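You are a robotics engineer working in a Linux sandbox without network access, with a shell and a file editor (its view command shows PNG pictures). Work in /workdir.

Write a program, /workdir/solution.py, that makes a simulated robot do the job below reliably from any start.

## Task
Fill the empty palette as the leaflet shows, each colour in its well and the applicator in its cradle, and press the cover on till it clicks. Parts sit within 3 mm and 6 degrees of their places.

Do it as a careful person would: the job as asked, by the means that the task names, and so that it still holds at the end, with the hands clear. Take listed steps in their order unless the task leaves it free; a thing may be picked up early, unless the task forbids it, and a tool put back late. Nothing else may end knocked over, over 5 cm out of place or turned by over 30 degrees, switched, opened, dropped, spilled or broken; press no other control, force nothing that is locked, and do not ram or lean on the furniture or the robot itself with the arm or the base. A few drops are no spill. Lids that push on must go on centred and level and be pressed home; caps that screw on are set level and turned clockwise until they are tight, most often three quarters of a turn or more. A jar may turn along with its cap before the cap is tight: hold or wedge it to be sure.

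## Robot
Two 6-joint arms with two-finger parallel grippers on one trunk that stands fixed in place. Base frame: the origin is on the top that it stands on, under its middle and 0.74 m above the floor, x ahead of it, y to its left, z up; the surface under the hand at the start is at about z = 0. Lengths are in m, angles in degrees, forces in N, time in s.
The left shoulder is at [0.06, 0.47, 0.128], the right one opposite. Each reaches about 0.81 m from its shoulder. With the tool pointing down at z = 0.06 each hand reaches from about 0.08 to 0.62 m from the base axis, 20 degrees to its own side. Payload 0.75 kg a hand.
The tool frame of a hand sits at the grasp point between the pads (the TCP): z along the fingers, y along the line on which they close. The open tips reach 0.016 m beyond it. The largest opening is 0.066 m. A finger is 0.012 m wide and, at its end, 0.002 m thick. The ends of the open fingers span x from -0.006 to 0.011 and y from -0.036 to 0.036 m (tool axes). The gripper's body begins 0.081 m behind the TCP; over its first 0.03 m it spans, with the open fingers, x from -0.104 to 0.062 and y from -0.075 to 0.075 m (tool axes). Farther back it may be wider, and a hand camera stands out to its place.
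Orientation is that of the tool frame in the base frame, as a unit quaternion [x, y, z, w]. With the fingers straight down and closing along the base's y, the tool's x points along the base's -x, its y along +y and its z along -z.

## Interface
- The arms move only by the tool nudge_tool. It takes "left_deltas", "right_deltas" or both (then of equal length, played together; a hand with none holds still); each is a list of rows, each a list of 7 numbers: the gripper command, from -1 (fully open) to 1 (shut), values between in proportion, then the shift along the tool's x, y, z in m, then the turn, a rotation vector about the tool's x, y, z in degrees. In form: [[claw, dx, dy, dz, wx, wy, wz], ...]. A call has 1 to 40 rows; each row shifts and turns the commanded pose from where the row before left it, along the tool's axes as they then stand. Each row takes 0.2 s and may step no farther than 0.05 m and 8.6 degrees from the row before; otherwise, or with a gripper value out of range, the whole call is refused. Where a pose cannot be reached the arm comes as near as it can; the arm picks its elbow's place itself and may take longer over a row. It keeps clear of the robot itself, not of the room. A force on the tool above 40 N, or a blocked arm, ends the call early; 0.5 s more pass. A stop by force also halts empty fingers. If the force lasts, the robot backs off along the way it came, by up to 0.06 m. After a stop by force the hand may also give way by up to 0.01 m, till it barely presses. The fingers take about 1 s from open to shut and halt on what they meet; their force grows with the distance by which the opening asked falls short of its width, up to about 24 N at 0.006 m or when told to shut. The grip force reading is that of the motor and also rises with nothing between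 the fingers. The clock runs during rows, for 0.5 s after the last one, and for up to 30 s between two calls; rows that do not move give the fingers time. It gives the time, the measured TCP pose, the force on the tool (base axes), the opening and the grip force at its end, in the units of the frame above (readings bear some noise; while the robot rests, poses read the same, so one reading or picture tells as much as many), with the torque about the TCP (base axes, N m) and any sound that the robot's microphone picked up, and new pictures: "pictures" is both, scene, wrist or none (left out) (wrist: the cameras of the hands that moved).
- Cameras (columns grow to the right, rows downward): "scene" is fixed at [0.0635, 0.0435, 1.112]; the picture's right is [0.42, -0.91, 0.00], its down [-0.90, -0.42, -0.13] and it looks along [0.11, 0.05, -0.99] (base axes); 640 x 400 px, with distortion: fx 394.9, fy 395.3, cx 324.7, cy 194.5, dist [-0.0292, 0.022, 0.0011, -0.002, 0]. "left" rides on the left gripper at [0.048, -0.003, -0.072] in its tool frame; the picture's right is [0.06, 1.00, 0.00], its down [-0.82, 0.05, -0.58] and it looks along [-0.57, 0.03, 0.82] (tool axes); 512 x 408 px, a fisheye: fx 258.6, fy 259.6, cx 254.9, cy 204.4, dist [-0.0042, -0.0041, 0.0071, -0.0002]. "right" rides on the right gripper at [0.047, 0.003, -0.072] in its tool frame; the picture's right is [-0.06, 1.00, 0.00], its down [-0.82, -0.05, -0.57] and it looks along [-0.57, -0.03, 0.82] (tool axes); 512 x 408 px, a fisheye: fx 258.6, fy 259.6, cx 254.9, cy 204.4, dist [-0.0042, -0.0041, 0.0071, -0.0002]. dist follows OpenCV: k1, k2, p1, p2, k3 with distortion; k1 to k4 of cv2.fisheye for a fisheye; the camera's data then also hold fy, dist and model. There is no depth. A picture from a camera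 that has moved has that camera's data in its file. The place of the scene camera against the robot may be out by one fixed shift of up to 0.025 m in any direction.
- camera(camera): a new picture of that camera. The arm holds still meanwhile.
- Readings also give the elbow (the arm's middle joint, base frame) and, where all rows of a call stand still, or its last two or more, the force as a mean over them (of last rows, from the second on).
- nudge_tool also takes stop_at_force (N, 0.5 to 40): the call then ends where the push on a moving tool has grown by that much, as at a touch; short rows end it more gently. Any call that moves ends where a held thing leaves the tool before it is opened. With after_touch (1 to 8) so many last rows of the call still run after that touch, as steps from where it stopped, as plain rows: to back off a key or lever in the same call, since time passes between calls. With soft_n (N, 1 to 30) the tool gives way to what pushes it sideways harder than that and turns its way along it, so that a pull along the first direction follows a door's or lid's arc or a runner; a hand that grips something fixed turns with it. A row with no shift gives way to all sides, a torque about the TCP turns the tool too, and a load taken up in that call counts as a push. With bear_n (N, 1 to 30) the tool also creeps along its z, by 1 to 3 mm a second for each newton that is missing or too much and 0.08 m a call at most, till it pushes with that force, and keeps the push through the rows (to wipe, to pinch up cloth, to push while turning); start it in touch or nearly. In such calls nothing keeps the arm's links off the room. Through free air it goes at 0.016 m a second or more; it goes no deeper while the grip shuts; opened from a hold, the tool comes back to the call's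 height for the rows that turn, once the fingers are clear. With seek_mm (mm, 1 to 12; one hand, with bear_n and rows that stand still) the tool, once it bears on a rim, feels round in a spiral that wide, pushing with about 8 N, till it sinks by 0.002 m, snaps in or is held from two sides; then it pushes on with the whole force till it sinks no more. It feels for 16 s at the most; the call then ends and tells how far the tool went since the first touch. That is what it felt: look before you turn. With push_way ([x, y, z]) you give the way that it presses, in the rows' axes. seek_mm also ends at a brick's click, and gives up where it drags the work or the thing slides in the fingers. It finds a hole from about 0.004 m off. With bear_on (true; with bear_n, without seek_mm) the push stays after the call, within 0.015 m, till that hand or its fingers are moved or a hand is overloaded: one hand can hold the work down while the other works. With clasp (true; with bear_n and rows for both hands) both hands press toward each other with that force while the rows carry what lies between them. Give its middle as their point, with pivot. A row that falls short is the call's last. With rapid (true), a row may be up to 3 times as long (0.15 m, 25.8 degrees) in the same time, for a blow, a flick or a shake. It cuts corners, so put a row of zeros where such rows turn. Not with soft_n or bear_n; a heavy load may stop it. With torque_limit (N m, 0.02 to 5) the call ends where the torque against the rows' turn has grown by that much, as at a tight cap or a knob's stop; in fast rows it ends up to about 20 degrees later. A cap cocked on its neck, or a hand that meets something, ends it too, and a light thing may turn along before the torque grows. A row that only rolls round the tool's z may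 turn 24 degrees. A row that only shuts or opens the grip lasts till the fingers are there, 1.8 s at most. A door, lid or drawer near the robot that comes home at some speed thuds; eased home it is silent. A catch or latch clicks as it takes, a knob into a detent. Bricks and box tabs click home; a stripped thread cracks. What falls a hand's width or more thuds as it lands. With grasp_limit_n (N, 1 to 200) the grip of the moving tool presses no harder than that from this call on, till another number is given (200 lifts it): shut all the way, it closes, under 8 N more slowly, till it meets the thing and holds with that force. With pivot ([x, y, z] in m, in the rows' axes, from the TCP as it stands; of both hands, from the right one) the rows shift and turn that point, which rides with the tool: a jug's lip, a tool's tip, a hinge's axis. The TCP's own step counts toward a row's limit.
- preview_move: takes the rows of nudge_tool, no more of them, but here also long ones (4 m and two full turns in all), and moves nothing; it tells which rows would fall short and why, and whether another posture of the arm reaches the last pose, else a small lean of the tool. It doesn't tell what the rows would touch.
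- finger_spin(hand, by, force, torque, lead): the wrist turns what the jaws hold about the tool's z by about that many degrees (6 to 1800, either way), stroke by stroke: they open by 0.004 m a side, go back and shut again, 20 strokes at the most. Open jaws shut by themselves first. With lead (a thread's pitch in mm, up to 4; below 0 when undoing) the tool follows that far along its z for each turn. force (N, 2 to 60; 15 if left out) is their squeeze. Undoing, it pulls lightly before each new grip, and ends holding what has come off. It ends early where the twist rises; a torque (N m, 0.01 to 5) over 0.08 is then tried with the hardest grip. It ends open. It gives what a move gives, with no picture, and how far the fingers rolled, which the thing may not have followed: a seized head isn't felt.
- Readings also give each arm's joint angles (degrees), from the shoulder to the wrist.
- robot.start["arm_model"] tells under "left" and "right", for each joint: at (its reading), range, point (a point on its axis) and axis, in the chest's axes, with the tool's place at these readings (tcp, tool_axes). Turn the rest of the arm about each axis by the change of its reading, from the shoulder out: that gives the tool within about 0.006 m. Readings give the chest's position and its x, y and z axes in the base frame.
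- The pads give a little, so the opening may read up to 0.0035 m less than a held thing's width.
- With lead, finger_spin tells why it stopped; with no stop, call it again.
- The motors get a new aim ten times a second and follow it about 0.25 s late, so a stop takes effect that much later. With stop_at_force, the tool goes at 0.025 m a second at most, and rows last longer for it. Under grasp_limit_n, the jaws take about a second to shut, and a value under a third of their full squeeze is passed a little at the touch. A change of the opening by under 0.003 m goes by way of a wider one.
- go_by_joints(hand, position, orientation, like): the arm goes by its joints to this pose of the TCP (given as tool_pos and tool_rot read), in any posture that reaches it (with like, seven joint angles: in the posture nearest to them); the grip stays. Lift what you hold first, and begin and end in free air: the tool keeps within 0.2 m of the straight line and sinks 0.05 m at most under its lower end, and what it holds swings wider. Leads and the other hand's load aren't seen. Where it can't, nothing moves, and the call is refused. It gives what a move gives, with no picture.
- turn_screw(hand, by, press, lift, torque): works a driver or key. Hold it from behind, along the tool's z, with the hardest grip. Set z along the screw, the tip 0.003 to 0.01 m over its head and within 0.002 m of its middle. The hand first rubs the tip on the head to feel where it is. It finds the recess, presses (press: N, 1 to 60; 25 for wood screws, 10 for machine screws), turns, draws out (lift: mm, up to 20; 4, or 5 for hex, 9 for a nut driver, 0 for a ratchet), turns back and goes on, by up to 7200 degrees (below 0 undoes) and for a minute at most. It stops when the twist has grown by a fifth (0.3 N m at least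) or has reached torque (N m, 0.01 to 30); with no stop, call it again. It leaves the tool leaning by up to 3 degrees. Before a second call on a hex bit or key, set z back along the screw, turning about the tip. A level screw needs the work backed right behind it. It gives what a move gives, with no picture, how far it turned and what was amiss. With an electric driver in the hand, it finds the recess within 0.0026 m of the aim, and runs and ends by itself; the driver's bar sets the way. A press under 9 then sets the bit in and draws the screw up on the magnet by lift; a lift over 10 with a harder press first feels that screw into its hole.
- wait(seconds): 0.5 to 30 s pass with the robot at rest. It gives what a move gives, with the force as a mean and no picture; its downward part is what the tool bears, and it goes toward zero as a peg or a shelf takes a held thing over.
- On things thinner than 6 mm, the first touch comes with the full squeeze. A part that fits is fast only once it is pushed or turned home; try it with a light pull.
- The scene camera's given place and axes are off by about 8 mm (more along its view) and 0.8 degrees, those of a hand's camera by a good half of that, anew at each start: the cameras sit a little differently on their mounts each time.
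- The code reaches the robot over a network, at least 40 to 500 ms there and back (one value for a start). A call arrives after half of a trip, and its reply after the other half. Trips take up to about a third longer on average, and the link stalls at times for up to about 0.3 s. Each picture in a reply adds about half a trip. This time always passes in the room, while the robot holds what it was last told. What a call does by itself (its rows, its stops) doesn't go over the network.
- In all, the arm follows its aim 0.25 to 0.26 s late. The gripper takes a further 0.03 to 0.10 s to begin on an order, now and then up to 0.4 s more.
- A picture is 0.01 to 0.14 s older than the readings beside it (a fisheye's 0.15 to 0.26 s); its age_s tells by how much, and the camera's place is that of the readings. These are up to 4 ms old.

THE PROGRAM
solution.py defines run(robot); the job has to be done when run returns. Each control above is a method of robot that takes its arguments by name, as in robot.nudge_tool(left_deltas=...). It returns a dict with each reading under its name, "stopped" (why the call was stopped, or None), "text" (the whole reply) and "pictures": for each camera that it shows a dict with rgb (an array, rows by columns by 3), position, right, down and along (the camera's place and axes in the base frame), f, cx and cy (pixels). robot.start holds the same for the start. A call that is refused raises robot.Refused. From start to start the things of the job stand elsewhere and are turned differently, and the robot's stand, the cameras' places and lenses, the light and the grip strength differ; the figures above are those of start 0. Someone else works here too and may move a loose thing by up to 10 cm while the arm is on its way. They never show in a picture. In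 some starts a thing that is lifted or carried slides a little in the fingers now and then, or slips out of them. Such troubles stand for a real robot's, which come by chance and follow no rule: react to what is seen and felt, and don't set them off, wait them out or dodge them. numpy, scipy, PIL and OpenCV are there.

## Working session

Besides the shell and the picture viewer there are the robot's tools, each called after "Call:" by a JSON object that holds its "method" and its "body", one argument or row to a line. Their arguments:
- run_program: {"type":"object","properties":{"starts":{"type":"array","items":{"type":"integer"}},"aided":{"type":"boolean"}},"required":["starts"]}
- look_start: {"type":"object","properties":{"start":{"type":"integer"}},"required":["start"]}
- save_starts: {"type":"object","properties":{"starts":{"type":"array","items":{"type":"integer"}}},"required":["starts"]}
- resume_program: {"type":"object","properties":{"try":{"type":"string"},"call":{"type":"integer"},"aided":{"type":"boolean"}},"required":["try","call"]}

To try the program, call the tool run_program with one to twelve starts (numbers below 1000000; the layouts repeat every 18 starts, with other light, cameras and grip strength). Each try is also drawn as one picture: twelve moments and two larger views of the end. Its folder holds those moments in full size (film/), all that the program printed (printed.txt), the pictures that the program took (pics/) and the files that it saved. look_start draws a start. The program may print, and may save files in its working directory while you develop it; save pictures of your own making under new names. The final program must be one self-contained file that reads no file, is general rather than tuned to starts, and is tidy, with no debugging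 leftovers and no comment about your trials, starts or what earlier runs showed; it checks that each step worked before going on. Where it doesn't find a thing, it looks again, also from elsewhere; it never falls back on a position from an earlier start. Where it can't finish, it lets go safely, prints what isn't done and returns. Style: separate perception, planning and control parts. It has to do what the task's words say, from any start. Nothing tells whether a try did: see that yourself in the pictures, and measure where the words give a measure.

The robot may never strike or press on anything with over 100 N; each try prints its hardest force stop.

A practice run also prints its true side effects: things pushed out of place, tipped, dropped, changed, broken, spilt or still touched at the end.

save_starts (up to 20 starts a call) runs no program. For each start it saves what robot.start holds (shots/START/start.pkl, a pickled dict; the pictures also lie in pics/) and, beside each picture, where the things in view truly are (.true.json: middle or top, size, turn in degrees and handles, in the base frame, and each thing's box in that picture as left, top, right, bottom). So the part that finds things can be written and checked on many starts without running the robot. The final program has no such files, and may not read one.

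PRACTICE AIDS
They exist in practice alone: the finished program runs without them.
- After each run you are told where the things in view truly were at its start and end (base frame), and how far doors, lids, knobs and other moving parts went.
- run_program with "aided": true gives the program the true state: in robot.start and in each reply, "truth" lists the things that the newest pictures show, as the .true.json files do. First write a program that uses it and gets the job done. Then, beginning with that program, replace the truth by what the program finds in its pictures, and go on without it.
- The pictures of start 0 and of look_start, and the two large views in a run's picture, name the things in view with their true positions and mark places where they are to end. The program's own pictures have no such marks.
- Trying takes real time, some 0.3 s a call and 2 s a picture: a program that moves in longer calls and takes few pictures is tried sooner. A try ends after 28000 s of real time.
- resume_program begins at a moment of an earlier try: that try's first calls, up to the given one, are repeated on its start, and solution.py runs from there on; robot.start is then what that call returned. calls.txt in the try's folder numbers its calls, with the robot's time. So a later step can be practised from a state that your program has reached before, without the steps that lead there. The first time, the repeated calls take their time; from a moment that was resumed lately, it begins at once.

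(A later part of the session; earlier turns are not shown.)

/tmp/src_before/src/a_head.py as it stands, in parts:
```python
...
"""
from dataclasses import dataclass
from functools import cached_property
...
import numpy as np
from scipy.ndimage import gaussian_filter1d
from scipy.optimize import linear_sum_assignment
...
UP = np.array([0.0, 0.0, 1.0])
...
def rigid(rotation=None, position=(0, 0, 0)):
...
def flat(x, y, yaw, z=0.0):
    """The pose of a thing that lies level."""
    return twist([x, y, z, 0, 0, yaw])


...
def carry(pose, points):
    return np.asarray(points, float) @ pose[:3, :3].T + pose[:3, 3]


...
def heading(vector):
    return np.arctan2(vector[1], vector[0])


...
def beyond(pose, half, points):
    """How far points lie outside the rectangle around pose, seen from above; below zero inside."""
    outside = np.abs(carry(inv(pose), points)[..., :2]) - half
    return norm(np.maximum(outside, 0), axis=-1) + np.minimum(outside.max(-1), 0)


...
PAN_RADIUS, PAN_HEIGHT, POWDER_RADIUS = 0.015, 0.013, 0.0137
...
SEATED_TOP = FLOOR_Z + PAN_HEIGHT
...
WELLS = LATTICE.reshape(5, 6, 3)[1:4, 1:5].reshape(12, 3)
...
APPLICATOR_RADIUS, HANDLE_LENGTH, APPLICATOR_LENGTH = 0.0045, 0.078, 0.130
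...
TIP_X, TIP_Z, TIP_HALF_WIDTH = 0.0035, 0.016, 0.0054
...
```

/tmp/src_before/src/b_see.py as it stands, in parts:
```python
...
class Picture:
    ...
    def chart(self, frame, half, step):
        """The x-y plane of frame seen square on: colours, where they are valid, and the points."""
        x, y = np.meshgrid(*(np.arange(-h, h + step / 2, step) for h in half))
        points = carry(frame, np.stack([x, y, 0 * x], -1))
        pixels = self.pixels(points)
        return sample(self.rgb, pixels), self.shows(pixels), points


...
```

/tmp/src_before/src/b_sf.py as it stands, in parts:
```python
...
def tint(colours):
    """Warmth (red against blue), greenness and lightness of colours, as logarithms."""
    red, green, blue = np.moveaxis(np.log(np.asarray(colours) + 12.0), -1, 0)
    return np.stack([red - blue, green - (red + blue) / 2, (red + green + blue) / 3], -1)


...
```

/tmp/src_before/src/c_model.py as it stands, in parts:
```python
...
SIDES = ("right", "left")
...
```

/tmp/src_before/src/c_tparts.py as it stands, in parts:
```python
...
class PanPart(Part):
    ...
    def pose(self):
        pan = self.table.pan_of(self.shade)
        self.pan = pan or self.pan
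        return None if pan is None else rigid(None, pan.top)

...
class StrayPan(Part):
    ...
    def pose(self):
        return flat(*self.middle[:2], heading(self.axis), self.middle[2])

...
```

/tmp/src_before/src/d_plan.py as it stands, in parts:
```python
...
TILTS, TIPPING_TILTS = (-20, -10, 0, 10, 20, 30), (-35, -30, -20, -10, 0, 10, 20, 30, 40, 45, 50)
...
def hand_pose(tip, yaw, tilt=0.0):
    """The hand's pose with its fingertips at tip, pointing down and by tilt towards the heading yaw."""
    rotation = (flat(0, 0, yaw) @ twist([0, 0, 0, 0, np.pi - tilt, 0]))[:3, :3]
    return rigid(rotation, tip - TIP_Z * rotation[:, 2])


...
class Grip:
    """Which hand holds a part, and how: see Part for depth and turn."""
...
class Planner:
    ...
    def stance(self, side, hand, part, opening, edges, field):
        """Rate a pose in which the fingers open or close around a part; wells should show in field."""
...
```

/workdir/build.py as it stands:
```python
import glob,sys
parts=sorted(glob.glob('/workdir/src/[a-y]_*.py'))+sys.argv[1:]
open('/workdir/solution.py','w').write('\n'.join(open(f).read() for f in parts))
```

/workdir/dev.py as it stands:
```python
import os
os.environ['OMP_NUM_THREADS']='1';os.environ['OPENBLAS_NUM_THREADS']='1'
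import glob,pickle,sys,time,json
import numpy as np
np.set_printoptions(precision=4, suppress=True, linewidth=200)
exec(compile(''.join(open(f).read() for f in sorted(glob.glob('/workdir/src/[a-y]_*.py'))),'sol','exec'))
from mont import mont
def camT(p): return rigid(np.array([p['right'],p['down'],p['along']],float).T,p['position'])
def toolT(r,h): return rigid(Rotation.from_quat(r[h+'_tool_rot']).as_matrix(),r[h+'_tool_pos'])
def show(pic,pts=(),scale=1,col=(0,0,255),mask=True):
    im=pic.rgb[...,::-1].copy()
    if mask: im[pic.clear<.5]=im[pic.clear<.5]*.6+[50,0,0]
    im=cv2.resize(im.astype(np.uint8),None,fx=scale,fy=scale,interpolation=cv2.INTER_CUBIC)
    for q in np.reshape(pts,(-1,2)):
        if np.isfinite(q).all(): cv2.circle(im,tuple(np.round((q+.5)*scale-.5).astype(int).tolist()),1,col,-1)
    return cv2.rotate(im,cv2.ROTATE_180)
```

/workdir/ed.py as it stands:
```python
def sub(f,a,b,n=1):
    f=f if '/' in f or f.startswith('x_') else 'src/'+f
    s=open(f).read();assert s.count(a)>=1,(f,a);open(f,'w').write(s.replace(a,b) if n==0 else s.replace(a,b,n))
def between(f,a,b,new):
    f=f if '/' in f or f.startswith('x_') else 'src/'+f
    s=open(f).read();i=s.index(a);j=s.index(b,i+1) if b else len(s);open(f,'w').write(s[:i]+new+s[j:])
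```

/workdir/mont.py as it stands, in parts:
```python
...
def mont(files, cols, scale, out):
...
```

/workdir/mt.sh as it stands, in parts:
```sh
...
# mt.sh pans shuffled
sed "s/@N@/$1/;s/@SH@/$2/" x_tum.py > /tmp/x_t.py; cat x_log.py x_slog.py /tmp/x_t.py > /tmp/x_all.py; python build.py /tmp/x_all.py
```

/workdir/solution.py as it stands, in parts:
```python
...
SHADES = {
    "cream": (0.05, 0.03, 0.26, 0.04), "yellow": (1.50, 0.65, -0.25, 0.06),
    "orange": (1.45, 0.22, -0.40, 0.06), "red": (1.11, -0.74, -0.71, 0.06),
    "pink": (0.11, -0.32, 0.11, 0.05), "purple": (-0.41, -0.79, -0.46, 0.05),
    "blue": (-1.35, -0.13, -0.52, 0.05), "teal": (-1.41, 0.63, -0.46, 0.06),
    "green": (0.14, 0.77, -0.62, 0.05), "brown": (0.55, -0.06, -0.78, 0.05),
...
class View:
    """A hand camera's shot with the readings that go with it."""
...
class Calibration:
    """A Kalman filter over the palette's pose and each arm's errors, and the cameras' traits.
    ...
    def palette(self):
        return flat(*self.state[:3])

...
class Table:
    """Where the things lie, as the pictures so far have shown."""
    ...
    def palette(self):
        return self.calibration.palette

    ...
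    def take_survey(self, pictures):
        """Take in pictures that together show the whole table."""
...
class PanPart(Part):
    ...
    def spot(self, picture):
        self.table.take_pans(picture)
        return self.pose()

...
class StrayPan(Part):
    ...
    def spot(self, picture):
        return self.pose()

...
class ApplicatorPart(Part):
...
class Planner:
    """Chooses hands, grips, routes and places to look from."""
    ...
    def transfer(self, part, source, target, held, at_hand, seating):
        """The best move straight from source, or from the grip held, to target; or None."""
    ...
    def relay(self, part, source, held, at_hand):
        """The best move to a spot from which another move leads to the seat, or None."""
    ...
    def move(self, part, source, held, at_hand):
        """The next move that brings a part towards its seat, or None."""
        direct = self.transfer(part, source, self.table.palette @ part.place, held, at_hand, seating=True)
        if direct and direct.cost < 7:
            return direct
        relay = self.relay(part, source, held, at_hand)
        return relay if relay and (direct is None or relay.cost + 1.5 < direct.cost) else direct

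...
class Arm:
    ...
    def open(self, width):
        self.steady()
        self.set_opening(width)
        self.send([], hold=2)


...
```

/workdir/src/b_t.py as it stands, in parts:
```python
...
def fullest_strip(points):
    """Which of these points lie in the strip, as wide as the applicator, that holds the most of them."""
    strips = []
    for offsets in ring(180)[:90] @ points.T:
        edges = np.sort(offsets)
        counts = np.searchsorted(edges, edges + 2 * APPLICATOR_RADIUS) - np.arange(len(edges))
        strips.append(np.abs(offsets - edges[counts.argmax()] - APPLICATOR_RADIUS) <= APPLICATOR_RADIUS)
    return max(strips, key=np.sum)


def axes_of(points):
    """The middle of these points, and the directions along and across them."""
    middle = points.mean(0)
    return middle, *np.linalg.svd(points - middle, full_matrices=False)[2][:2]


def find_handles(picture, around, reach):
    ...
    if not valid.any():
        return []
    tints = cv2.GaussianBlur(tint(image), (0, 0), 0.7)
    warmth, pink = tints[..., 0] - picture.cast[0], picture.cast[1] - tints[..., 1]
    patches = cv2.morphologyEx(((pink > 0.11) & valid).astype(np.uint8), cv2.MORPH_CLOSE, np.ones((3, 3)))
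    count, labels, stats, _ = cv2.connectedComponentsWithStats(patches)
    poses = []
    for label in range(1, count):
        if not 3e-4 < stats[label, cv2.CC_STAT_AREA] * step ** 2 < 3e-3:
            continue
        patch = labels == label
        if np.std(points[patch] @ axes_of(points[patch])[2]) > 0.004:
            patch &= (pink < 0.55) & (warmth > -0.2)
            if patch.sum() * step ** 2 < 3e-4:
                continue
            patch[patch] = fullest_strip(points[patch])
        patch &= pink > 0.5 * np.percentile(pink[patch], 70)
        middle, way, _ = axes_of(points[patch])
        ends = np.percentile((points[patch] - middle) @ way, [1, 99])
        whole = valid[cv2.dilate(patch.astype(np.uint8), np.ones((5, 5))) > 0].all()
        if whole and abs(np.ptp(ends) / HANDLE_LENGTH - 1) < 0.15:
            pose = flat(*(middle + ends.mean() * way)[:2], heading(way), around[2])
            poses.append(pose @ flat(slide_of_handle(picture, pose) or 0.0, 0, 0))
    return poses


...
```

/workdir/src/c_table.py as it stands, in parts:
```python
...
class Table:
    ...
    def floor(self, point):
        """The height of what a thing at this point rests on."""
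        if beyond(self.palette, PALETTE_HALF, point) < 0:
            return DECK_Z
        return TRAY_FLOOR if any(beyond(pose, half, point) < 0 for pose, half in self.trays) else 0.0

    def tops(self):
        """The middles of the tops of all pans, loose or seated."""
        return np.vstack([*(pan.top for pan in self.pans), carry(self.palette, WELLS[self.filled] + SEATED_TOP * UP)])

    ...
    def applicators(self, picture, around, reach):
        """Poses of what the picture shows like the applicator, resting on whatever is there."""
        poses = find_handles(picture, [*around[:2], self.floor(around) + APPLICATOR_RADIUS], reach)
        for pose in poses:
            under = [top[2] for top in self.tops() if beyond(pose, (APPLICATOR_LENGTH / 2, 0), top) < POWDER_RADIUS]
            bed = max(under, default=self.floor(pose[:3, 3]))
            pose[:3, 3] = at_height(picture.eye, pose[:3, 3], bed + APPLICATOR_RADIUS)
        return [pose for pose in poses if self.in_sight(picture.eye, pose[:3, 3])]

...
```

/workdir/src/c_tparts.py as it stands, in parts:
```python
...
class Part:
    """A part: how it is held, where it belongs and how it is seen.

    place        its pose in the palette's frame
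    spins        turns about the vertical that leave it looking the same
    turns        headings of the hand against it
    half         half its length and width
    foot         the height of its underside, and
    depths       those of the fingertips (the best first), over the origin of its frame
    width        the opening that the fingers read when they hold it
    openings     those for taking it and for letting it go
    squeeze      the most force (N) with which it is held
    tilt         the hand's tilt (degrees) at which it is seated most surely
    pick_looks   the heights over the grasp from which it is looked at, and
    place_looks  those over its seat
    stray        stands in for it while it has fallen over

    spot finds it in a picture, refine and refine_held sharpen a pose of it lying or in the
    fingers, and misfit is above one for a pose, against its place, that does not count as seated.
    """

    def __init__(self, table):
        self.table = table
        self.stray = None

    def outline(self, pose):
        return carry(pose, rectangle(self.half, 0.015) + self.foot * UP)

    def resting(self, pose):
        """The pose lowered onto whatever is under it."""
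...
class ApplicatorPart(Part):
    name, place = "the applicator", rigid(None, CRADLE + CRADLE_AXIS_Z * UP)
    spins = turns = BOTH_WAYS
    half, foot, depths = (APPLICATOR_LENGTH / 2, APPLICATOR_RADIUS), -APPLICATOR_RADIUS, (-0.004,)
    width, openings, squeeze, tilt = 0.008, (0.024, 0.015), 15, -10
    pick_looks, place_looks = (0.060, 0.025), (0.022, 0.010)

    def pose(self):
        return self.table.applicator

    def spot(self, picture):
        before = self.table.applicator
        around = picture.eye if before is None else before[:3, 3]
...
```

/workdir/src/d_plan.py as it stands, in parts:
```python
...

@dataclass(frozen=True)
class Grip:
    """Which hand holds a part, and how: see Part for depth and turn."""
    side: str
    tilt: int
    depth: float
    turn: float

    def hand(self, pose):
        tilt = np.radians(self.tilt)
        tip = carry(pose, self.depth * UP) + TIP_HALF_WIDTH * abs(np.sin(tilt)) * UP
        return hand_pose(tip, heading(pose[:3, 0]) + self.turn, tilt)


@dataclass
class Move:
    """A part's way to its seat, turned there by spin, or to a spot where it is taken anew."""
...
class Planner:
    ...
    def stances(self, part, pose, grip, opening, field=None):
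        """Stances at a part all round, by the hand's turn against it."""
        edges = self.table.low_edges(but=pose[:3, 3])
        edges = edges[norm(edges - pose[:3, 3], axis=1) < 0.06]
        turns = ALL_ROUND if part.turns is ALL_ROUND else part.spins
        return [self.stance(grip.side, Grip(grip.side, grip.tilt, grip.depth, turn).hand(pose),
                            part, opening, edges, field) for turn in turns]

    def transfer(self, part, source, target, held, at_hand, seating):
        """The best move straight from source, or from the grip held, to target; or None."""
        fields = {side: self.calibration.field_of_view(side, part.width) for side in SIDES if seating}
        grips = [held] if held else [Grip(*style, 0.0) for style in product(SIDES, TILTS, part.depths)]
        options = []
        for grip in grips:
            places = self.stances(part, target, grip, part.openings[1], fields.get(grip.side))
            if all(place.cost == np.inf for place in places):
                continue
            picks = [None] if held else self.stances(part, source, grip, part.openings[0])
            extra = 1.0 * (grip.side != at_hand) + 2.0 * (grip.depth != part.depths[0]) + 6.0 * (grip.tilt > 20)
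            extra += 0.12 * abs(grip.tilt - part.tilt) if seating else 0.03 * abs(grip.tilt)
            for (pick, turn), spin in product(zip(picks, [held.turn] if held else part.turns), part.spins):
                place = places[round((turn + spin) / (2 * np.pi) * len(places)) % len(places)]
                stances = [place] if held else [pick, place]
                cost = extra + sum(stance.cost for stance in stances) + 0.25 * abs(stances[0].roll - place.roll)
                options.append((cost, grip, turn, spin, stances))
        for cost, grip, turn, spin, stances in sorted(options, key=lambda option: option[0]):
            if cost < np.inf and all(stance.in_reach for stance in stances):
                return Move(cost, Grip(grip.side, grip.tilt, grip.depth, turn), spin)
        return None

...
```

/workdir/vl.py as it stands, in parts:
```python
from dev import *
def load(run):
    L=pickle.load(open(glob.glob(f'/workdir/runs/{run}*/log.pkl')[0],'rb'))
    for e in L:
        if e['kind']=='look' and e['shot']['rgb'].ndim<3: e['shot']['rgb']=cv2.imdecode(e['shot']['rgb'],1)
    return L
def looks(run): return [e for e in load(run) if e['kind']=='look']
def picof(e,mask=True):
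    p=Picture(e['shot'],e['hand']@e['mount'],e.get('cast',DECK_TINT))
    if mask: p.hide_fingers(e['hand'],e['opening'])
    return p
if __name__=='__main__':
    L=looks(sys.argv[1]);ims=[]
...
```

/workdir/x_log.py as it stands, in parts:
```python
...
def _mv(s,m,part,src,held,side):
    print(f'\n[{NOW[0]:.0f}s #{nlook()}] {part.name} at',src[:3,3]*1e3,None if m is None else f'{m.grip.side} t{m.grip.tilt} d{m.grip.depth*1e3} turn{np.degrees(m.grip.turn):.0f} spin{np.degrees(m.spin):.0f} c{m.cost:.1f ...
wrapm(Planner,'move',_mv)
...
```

View /workdir/v/a.png

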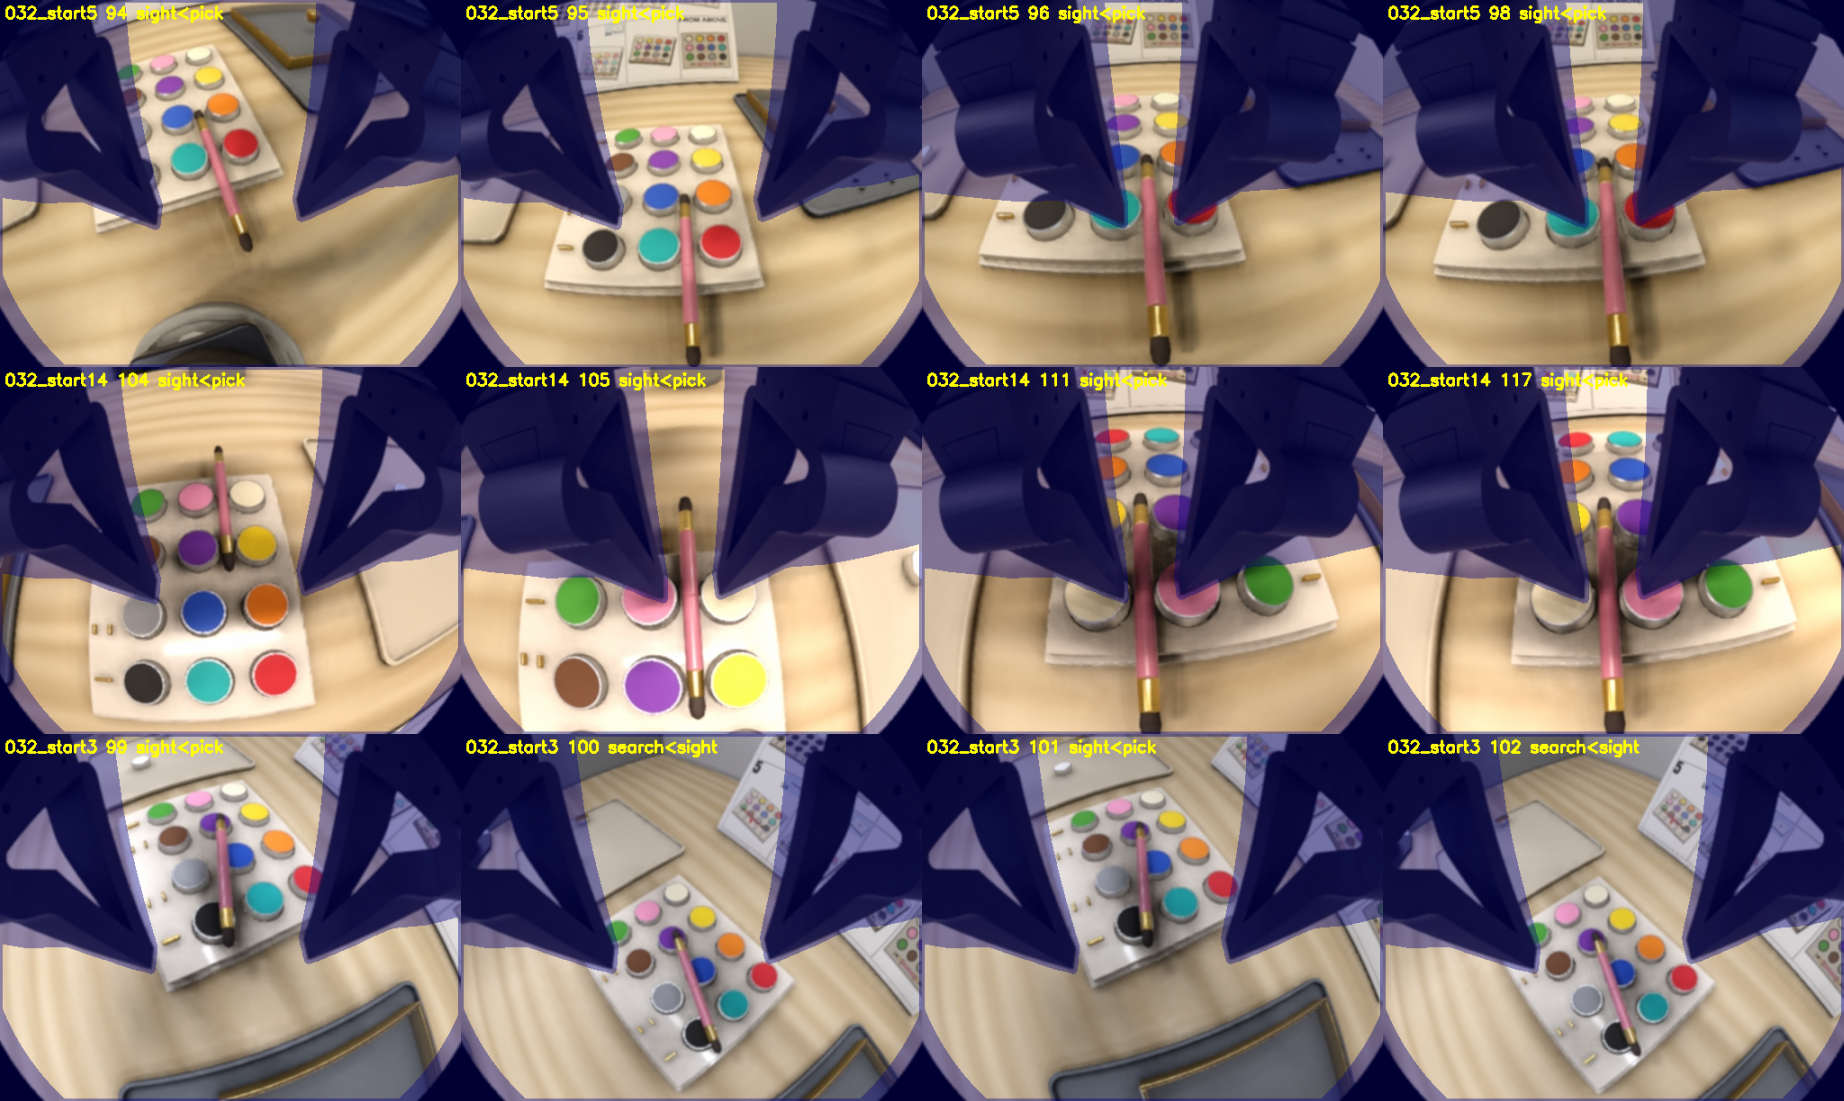

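```bash
cd /workdir; cat > q2.py <<'EOF'
from vl import *
L=looks('032_start3');ims=[]
for i,z in ((99,.0155),(101,.0155),(101,.0245)):
    picture=picof(L[i]);around=[.336,-.098,z];step=.001
    image, valid, points = picture.chart(rigid(None, around), (.1, .1), step)
    tints = cv2.GaussianBlur(tint(image), (0, 0), 0.7)
    warmth, pink = tints[..., 0] - picture.cast[0], picture.cast[1] - tints[..., 1]
    patches = cv2.morphologyEx(((pink > 0.11) & valid).astype(np.uint8), cv2.MORPH_CLOSE, np.ones((3, 3)))
    count, labels, stats, _ = cv2.connectedComponentsWithStats(patches)
    patch=labels==1+stats[1:,4].argmax();o=np.zeros_like(image);o[patch]=(255,0,0);print(patch.sum()*step**2)
    patch &= (pink < 0.55) & (warmth > -0.2);o[patch]=(0,255,0);patch[patch] = fullest_strip(points[patch]);o[patch]=(255,255,255)
    middle, way, _ = axes_of(points[patch]);print(np.percentile((points[patch] - middle) @ way, [1, 99]))
    ims+=[image[...,::-1].astype(np.uint8),o.astype(np.uint8)]
mont(ims,6,1.5,'v/a.png')
EOF
python q2.py
```

```text
0.0018629999999999999
[-0.0445  0.0627]
0.001976
[-0.0456  0.06  ]
0.001776
[-0.0438  0.057 ]
```

View /workdir/v/a.png

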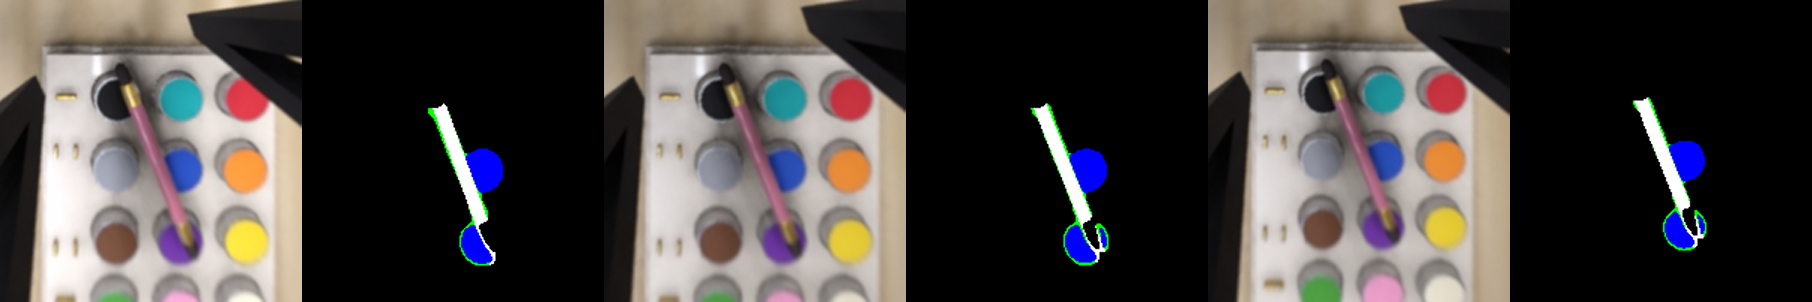

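```bash
cd /workdir; cat > /tmp/e.py <<'EOF'
from ed import *
sub('src/b_t.py','''step ** 2 < 3e-3:''','''step ** 2 < 4e-3:''')
between('src/b_t.py','''        if np.std(points[patch] @ axes_of''','''        patch &= pink > 0.5 * np.perc''','''        if np.std(points[patch] @ axes_of(points[patch])[2]) > 0.004:
            patch &= (pink < 0.55) & (warmth > -0.2)
            patch[patch] = fullest_strip(points[patch])
            patch = binary_opening(patch, iterations=round(0.002 / step))
            if patch.sum() * step ** 2 < 3e-4:
                continue
''')
sub('src/b_t.py','''        strips.append(np.abs(offsets - edges[counts.argmax()] - APPLICATOR_RADIUS) <= APPLICATOR_RADIUS)
''','''        edge = edges[counts.argmax()] if len(edges) else 0.0
        strips.append((edge <= offsets) & (offsets < edge + 2 * APPLICATOR_RADIUS))
''')
sub('src/a_head.py','import gaussian_filter1d','import binary_opening, gaussian_filter1d')
sub('src/c_table.py','''            under = [top[2] for top in self.tops() if beyond(pose, (APPLICATOR_LENGTH / 2, 0), top) < POWDER_RADIUS]
            bed = max(under, default=self.floor(pose[:3, 3]))
''','''            apart = beyond(pose, (APPLICATOR_LENGTH / 2, 0), carry(self.palette, WELLS[self.filled]))
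            bed = SEATED_TOP if np.any(apart < POWDER_RADIUS) else self.floor(pose[:3, 3])
''')
sub('src/d_plan.py','''see Part for depth and turn."""''','''see Part for depth, turn and back."""''')
between('src/d_plan.py','''    turn: float

    def hand''','''@dataclass
class Move''','''    turn: float
    back: float = 0.0

    def hand(self, pose):
        tilt, yaw = np.radians(self.tilt), heading(pose[:3, 0]) + self.turn
        offset = carry(flat(0, 0, yaw), (-self.back, 0, TIP_HALF_WIDTH * abs(np.sin(tilt))))
        return hand_pose(carry(pose, self.depth * UP) + offset, yaw, tilt)


''')
sub('src/d_plan.py','''        return [self.stance(grip.side, Grip(grip.side, grip.tilt, grip.depth, turn).hand(pose),
                            part, opening, edges, field) for turn in turns]''','''        return [self.stance(grip.side, replace(grip, turn=turn).hand(pose), part, opening, edges, field)
                for turn in turns]''')
sub('src/d_plan.py','''        grips = [held] if held else [Grip(*style, 0.0) for style in product(SIDES, TILTS, part.depths)]
        options = []
        for grip in grips:
''','''        grips = [held] if held else [Grip(*style) for style in product(SIDES, TILTS, part.depths, [0.0], part.backs)]
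        options = []
        for grip in grips:
            if seating and grip.back:
                continue
''')
sub('src/d_plan.py','''if seating else 0.03 * abs(grip.tilt)''','''if seating else 0.03 * abs(grip.tilt) + 50 * grip.back''')
sub('src/d_plan.py','''Move(cost, Grip(grip.side, grip.tilt, grip.depth, turn), spin)''','''Move(cost, replace(grip, turn=turn), spin)''')
sub('src/a_head.py','from dataclasses import dataclass','from dataclasses import dataclass, replace')
sub('src/c_tparts.py','''    width        the opening that''','''    backs        how far behind its middle the fingers may take it, to get it out of a tight spot
    width        the opening that''')
sub('src/c_tparts.py','''that does not count as seated.
    """
''','''that does not count as seated.
    """
    backs = (0.0,)
''')
sub('src/c_tparts.py','''    width, openings, squeeze, tilt = 0.008''','''    backs = np.arange(0, 0.031, 0.005)
    width, openings, squeeze, tilt = 0.008''')
sub('x_log.py','''turn{np.degrees(m.grip.turn):.0f}''','''b{m.grip.back*1e3:.0f} turn{np.degrees(m.grip.turn):.0f}''')
EOF
python /tmp/e.py; (timeout 500 python q1.py 031_start5 032_start3 032_start10 032_start14 031_start15 > /tmp/o1 2>&1 & timeout 500 python q1.py 020_start13 020_start14 019_start10 019_start11 024_start202 024_start207 032_start5 > /tmp/o2 2>&1; wait); cat /tmp/o1 /tmp/o2 | cut -c1-200
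```

```text
031_start5 112 search<sight [[], [([157.1, -69.7, 24.5], 22)]] ([0.158, -0.066, 0.025], -158.0)
031_start5 114 survey<search [[], [([155.3, -67.1, 24.5], 19)]] ([0.158, -0.066, 0.025], -158.0)
031_start5 115 survey<search [[], [([156.4, -69.9, 24.5], 20)]] ([0.158, -0.066, 0.025], -158.0)
031_start5 117 survey<search [[], [([155.3, -67.6, 24.5], 20)]] ([0.158, -0.066, 0.025], -158.0)
031_start5 124 survey<search [[], [([157.7, -70.2, 24.5], 20)]] ([0.158, -0.066, 0.025], -158.0)
031_start5 125 find_palette<survey [[], [([158.8, -68.4, 24.5], 20)]] ([0.158, -0.066, 0.025], -158.0)
031_start5 126 find_palette<survey [[], [([158.3, -67.6, 24.5], 22)]] ([0.158, -0.066, 0.025], -158.0)
031_start5 131 survey<install [[], [([157.3, -71.5, 24.5], 20)]] ([0.158, -0.066, 0.025], -158.0)
031_start5 140 survey<install [[], [([156.7, -70.4, 24.5], 20)]] ([0.158, -0.066, 0.025], -158.0)
031_start5 141 find_palette<survey [[], [([157.4, -69.0, 24.5], 20)]] ([0.158, -0.066, 0.025], -158.0)
031_start5 142 find_palette<survey [[], [([157.0, -68.5, 24.5], 20)]] ([0.158, -0.066, 0.025], -158.0)
031_start5 147 survey<install [[], [([156.7, -69.5, 24.5], 20)]] ([0.158, -0.066, 0.025], -158.0)
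031_start5 148 survey<install [[], [([156.3, -68.4, 24.5], 20)]] ([0.158, -0.066, 0.025], -158.0)
032_start3 99 sight<pick [[], [([338.3, -95.0, 24.5], 70)]] ([0.339, -0.1, 0.025], -112.0)
032_start3 100 search<sight [[], [([336.9, -97.5, 24.5], 68)]] ([0.339, -0.1, 0.025], -112.0)
032_start3 101 sight<pick [[], [([336.5, -98.0, 24.5], 68)]] ([0.339, -0.1, 0.025], -112.0)
032_start3 102 search<sight [[], [([336.5, -97.9, 24.5], 68)]] ([0.339, -0.1, 0.025], -112.0)
032_start3 103 sight<pick [[], [([336.8, -97.0, 24.5], 68)]] ([0.339, -0.1, 0.025], -112.0)
032_start3 104 search<sight [[], [([336.7, -96.9, 24.5], 68)]] ([0.339, -0.1, 0.025], -112.0)
032_start3 105 sight<pick [[], [([338.3, -95.5, 24.5], 70)]] ([0.339, -0.1, 0.025], -112.0)
032_start3 106 search<sight [[], [([336.8, -97.3, 24.5], 68)]] ([0.339, -0.1, 0.025], -112.0)
032_start3 107 sight<pick [[], [([338.6, -94.9, 24.5], 70)]] ([0.339, -0.1, 0.025], -112.0)
032_start3 108 search<sight [[], [([336.7, -97.9, 24.5], 68)]] ([0.339, -0.1, 0.025], -112.0)
032_start3 109 sight<pick [[], [([337.9, -95.2, 24.5], 70)]] ([0.339, -0.1, 0.025], -112.0)
032_start3 110 search<sight [[], [([336.7, -97.4, 24.5], 68)]] ([0.339, -0.1, 0.025], -112.0)
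032_start3 111 sight<pick [[], [([338.2, -95.4, 24.5], 70)]] ([0.339, -0.1, 0.025], -112.0)
032_start3 112 search<sight [[], [([336.6, -97.4, 24.5], 68)]] ([0.339, -0.1, 0.025], -112.0)
032_start3 113 sight<pick [[], [([338.4, -94.9, 24.5], 70)]] ([0.339, -0.1, 0.025], -112.0)
032_start3 114 search<sight [[], [([337.2, -97.4, 24.5], 68)]] ([0.339, -0.1, 0.025], -112.0)
032_start3 115 sight<pick [[], [([338.2, -94.8, 24.5], 70)]] ([0.339, -0.1, 0.025], -112.0)
032_start3 116 search<sight [[], [([336.2, -97.6, 24.5], 68)]] ([0.339, -0.1, 0.025], -112.0)
032_start3 117 sight<pick [[], [([336.7, -97.8, 24.5], 68)]] ([0.339, -0.1, 0.025], -112.0)
032_start3 118 search<sight [[], [([337.0, -97.5, 24.5], 68)]] ([0.339, -0.1, 0.025], -112.0)
032_start3 119 sight<pick [[], [([336.7, -98.2, 24.5], 68)]] ([0.339, -0.1, 0.025], -112.0)
032_start3 120 search<sight [[], [([337.0, -97.8, 24.5], 68)]] ([0.339, -0.1, 0.025], -112.0)
032_start10 97 sight<pick [[], [([373.1, -144.4, 24.5], 72)]] ([0.376, -0.145, 0.019], 71.0)
032_start10 98 sight<pick [[], [([373.4, -144.9, 24.5], 72)]] ([0.376, -0.145, 0.019], 71.0)
032_start10 99 sight<pick [[], [([373.3, -145.2, 24.5], 70)]] ([0.375, -0.145, 0.019], 70.0)
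032_start10 100 sight<pick [[], [([373.2, -145.2, 24.5], 70)]] ([0.375, -0.145, 0.019], 70.0)
032_start10 101 sight<pick [[], [([372.7, -144.5, 24.5], 70)]] ([0.375, -0.145, 0.019], 69.0)
032_start10 102 sight<pick [[], [([372.8, -145.3, 24.5], 70)]] ([0.375, -0.145, 0.019], 69.0)
032_start10 104 sight<pick [[], [([360.5, -97.0, 24.5], -62)]] ([0.364, -0.096, 0.025], 118.0)
032_start10 105 sight<pick [[], [([360.2, -97.1, 24.5], -61)]] ([0.364, -0.096, 0.025], 118.0)
032_start10 106 sight<pick [[], [([360.0, -96.9, 24.5], -62)]] ([0.364, -0.096, 0.025], 118.0)
032_start10 107 sight<pick [[], [([360.4, -97.5, 24.5], -62)]] ([0.364, -0.096, 0.025], 118.0)
032_start14 104 sight<pick [[], [([301.4, -34.8, 15.5], -5)]] ([0.303, -0.034, 0.017], 176.0)
032_start14 105 sight<pick [[], [([300.4, -34.7, 15.5], -4)]] ([0.303, -0.034, 0.017], 176.0)
032_start14 106 sight<pick [[], [([303.2, -35.0, 15.5], -4)]] ([0.304, -0.034, 0.017], 176.0)
032_start14 107 sight<pick [[], [([302.3, -35.0, 15.5], -4)]] ([0.304, -0.034, 0.017], 176.0)
032_start14 108 sight<pick [[], [([301.5, -34.6, 15.5], -4)]] ([0.304, -0.034, 0.017], 176.0)
032_start14 109 sight<pick [[], [([301.4, -34.7, 15.5], -4)]] ([0.304, -0.034, 0.017], 176.0)
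032_start14 110 sight<pick [[], [([303.6, -36.3, 15.5], -6)]] ([0.304, -0.034, 0.017], 176.0)
032_start14 111 sight<pick [[], [([302.8, -34.6, 15.5], -4)]] ([0.304, -0.034, 0.017], 176.0)
032_start14 112 sight<pick [[], [([303.6, -34.2, 15.5], -4)]] ([0.304, -0.033, 0.017], 176.0)
032_start14 113 sight<pick [[], [([303.1, -34.2, 15.5], -4)]] ([0.304, -0.033, 0.017], 176.0)
032_start14 114 sight<pick [[], [([304.9, -33.7, 15.5], -6)]] ([0.304, -0.033, 0.017], 175.0)
032_start14 115 sight<pick [[], [([302.9, -33.7, 15.5], -4)]] ([0.304, -0.033, 0.017], 175.0)
032_start14 116 sight<pick [[], [([304.8, -33.5, 15.5], -4)]] ([0.305, -0.033, 0.017], 175.0)
032_start14 117 sight<pick [[], [([303.4, -33.6, 15.5], -4)]] ([0.305, -0.033, 0.017], 175.0)
032_start14 118 sight<pick [[], [([302.6, -33.4, 15.5], -5)]] ([0.305, -0.032, 0.017], 175.0)
032_start14 120 sight<pick [[], [([304.7, -33.5, 15.5], -4)]] ([0.305, -0.032, 0.017], 175.0)
032_start14 121 sight<pick [[], [([303.7, -32.8, 15.5], -4)]] ([0.305, -0.032, 0.017], 175.0)
032_start14 122 sight<pick [[], [([302.8, -32.9, 15.5], -5)]] ([0.305, -0.032, 0.017], 175.0)
032_start14 123 sight<pick [[], [([302.0, -32.7, 15.5], -4)]] ([0.305, -0.032, 0.017], 175.0)
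032_start14 124 sight<pick [[], [([304.8, -32.6, 15.5], -6)]] ([0.305, -0.032, 0.017], 175.0)
032_start14 125 sight<pick [[], [([303.5, -32.3, 15.5], -5)]] ([0.305, -0.032, 0.017], 175.0)
[394  57 123   0   0]
032_start5 107 sight<pick [[], [([137.0, -58.9, 15.5], -6)]] ([0.134, -0.056, 0.017], 174.0)
032_start5 109 sight<pick [[], [([136.9, -58.6, 15.5], -6)]] ([0.134, -0.056, 0.017], 174.0)
032_start5 110 sight<pick [[], [([136.7, -58.3, 15.5], -6)]] ([0.134, -0.056, 0.017], 174.0)
032_start5 111 sight<pick [[], [([137.4, -58.0, 15.5], -6)]] ([0.135, -0.056, 0.017], 174.0)
032_start5 112 sight<pick [[], [([137.6, -57.9, 15.5], -6)]] ([0.135, -0.056, 0.017], 174.0)
032_start5 113 sight<pick [[], [([137.4, -58.1, 15.5], -8)]] ([0.135, -0.056, 0.017], 174.0)
032_start5 114 sight<pick [[], [([137.3, -58.1, 15.5], -6)]] ([0.135, -0.056, 0.017], 174.0)
[461  95 102   0   0]
```

```bash
cd /workdir; cat x_log.py x_slog.py x_app.py > /tmp/x_all.py; python build.py /tmp/x_all.py; python -c "import ast;ast.parse(open('solution.py').read())"; cat > q2.py <<'EOF'
from vl import *
for run,i in (('032_start5',95),('032_start14',104)):
    A=load(run);L=[e for e in A if e['kind']=='look'];e=L[i]
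    cal=Calibration(A[0]['start']);cal.state=e['state']
    for x in L: cal.mounts[x['side']]=x['mount'];cal.casts[x['side']]=x['cast']
    t=Table(cal);t.take_survey([cal.picture(View(x['side'],x['shot'],x['q'],x['opening'])) for x in L[:16]]);t.pans=[];t.contents=list(SHADES)[:12]
    part=ApplicatorPart(t);t.applicator=None;p=part.spot(picof(e));pl=Planner(t);t0=time.time()
    print(run,pl.transfer(part,p,t.palette@part.place,None,'right',True));m=pl.relay(part,p,None,'right');print(m.cost,m.grip,time.time()-t0)
    print(pl.move(part,p,m.grip,'right').spot[:3,3])
EOF
python q2.py
```

```text
032_start5 Move(cost=np.float64(17.577253264152787), grip=Grip(side='right', tilt=10, depth=-0.004, turn=np.float64(3.141592653589793), back=np.float64(0.0)), spin=np.float64(0.0), spot=None)
5.240523690905402 Grip(side='left', tilt=-10, depth=-0.004, turn=np.float64(3.141592653589793), back=np.float64(0.03)) 0.4801933765411377
[0.28   0.22   0.0085]
032_start14 Move(cost=np.float64(12.868199236928394), grip=Grip(side='right', tilt=-10, depth=-0.004, turn=np.float64(3.141592653589793), back=np.float64(0.0)), spin=np.float64(3.141592653589793), spot=None)
6.922689622012477 Grip(side='right', tilt=0, depth=-0.004, turn=np.float64(3.141592653589793), back=np.float64(0.025)) 0.4105997085571289
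[ 0.16   -0.08    0.0045]
```

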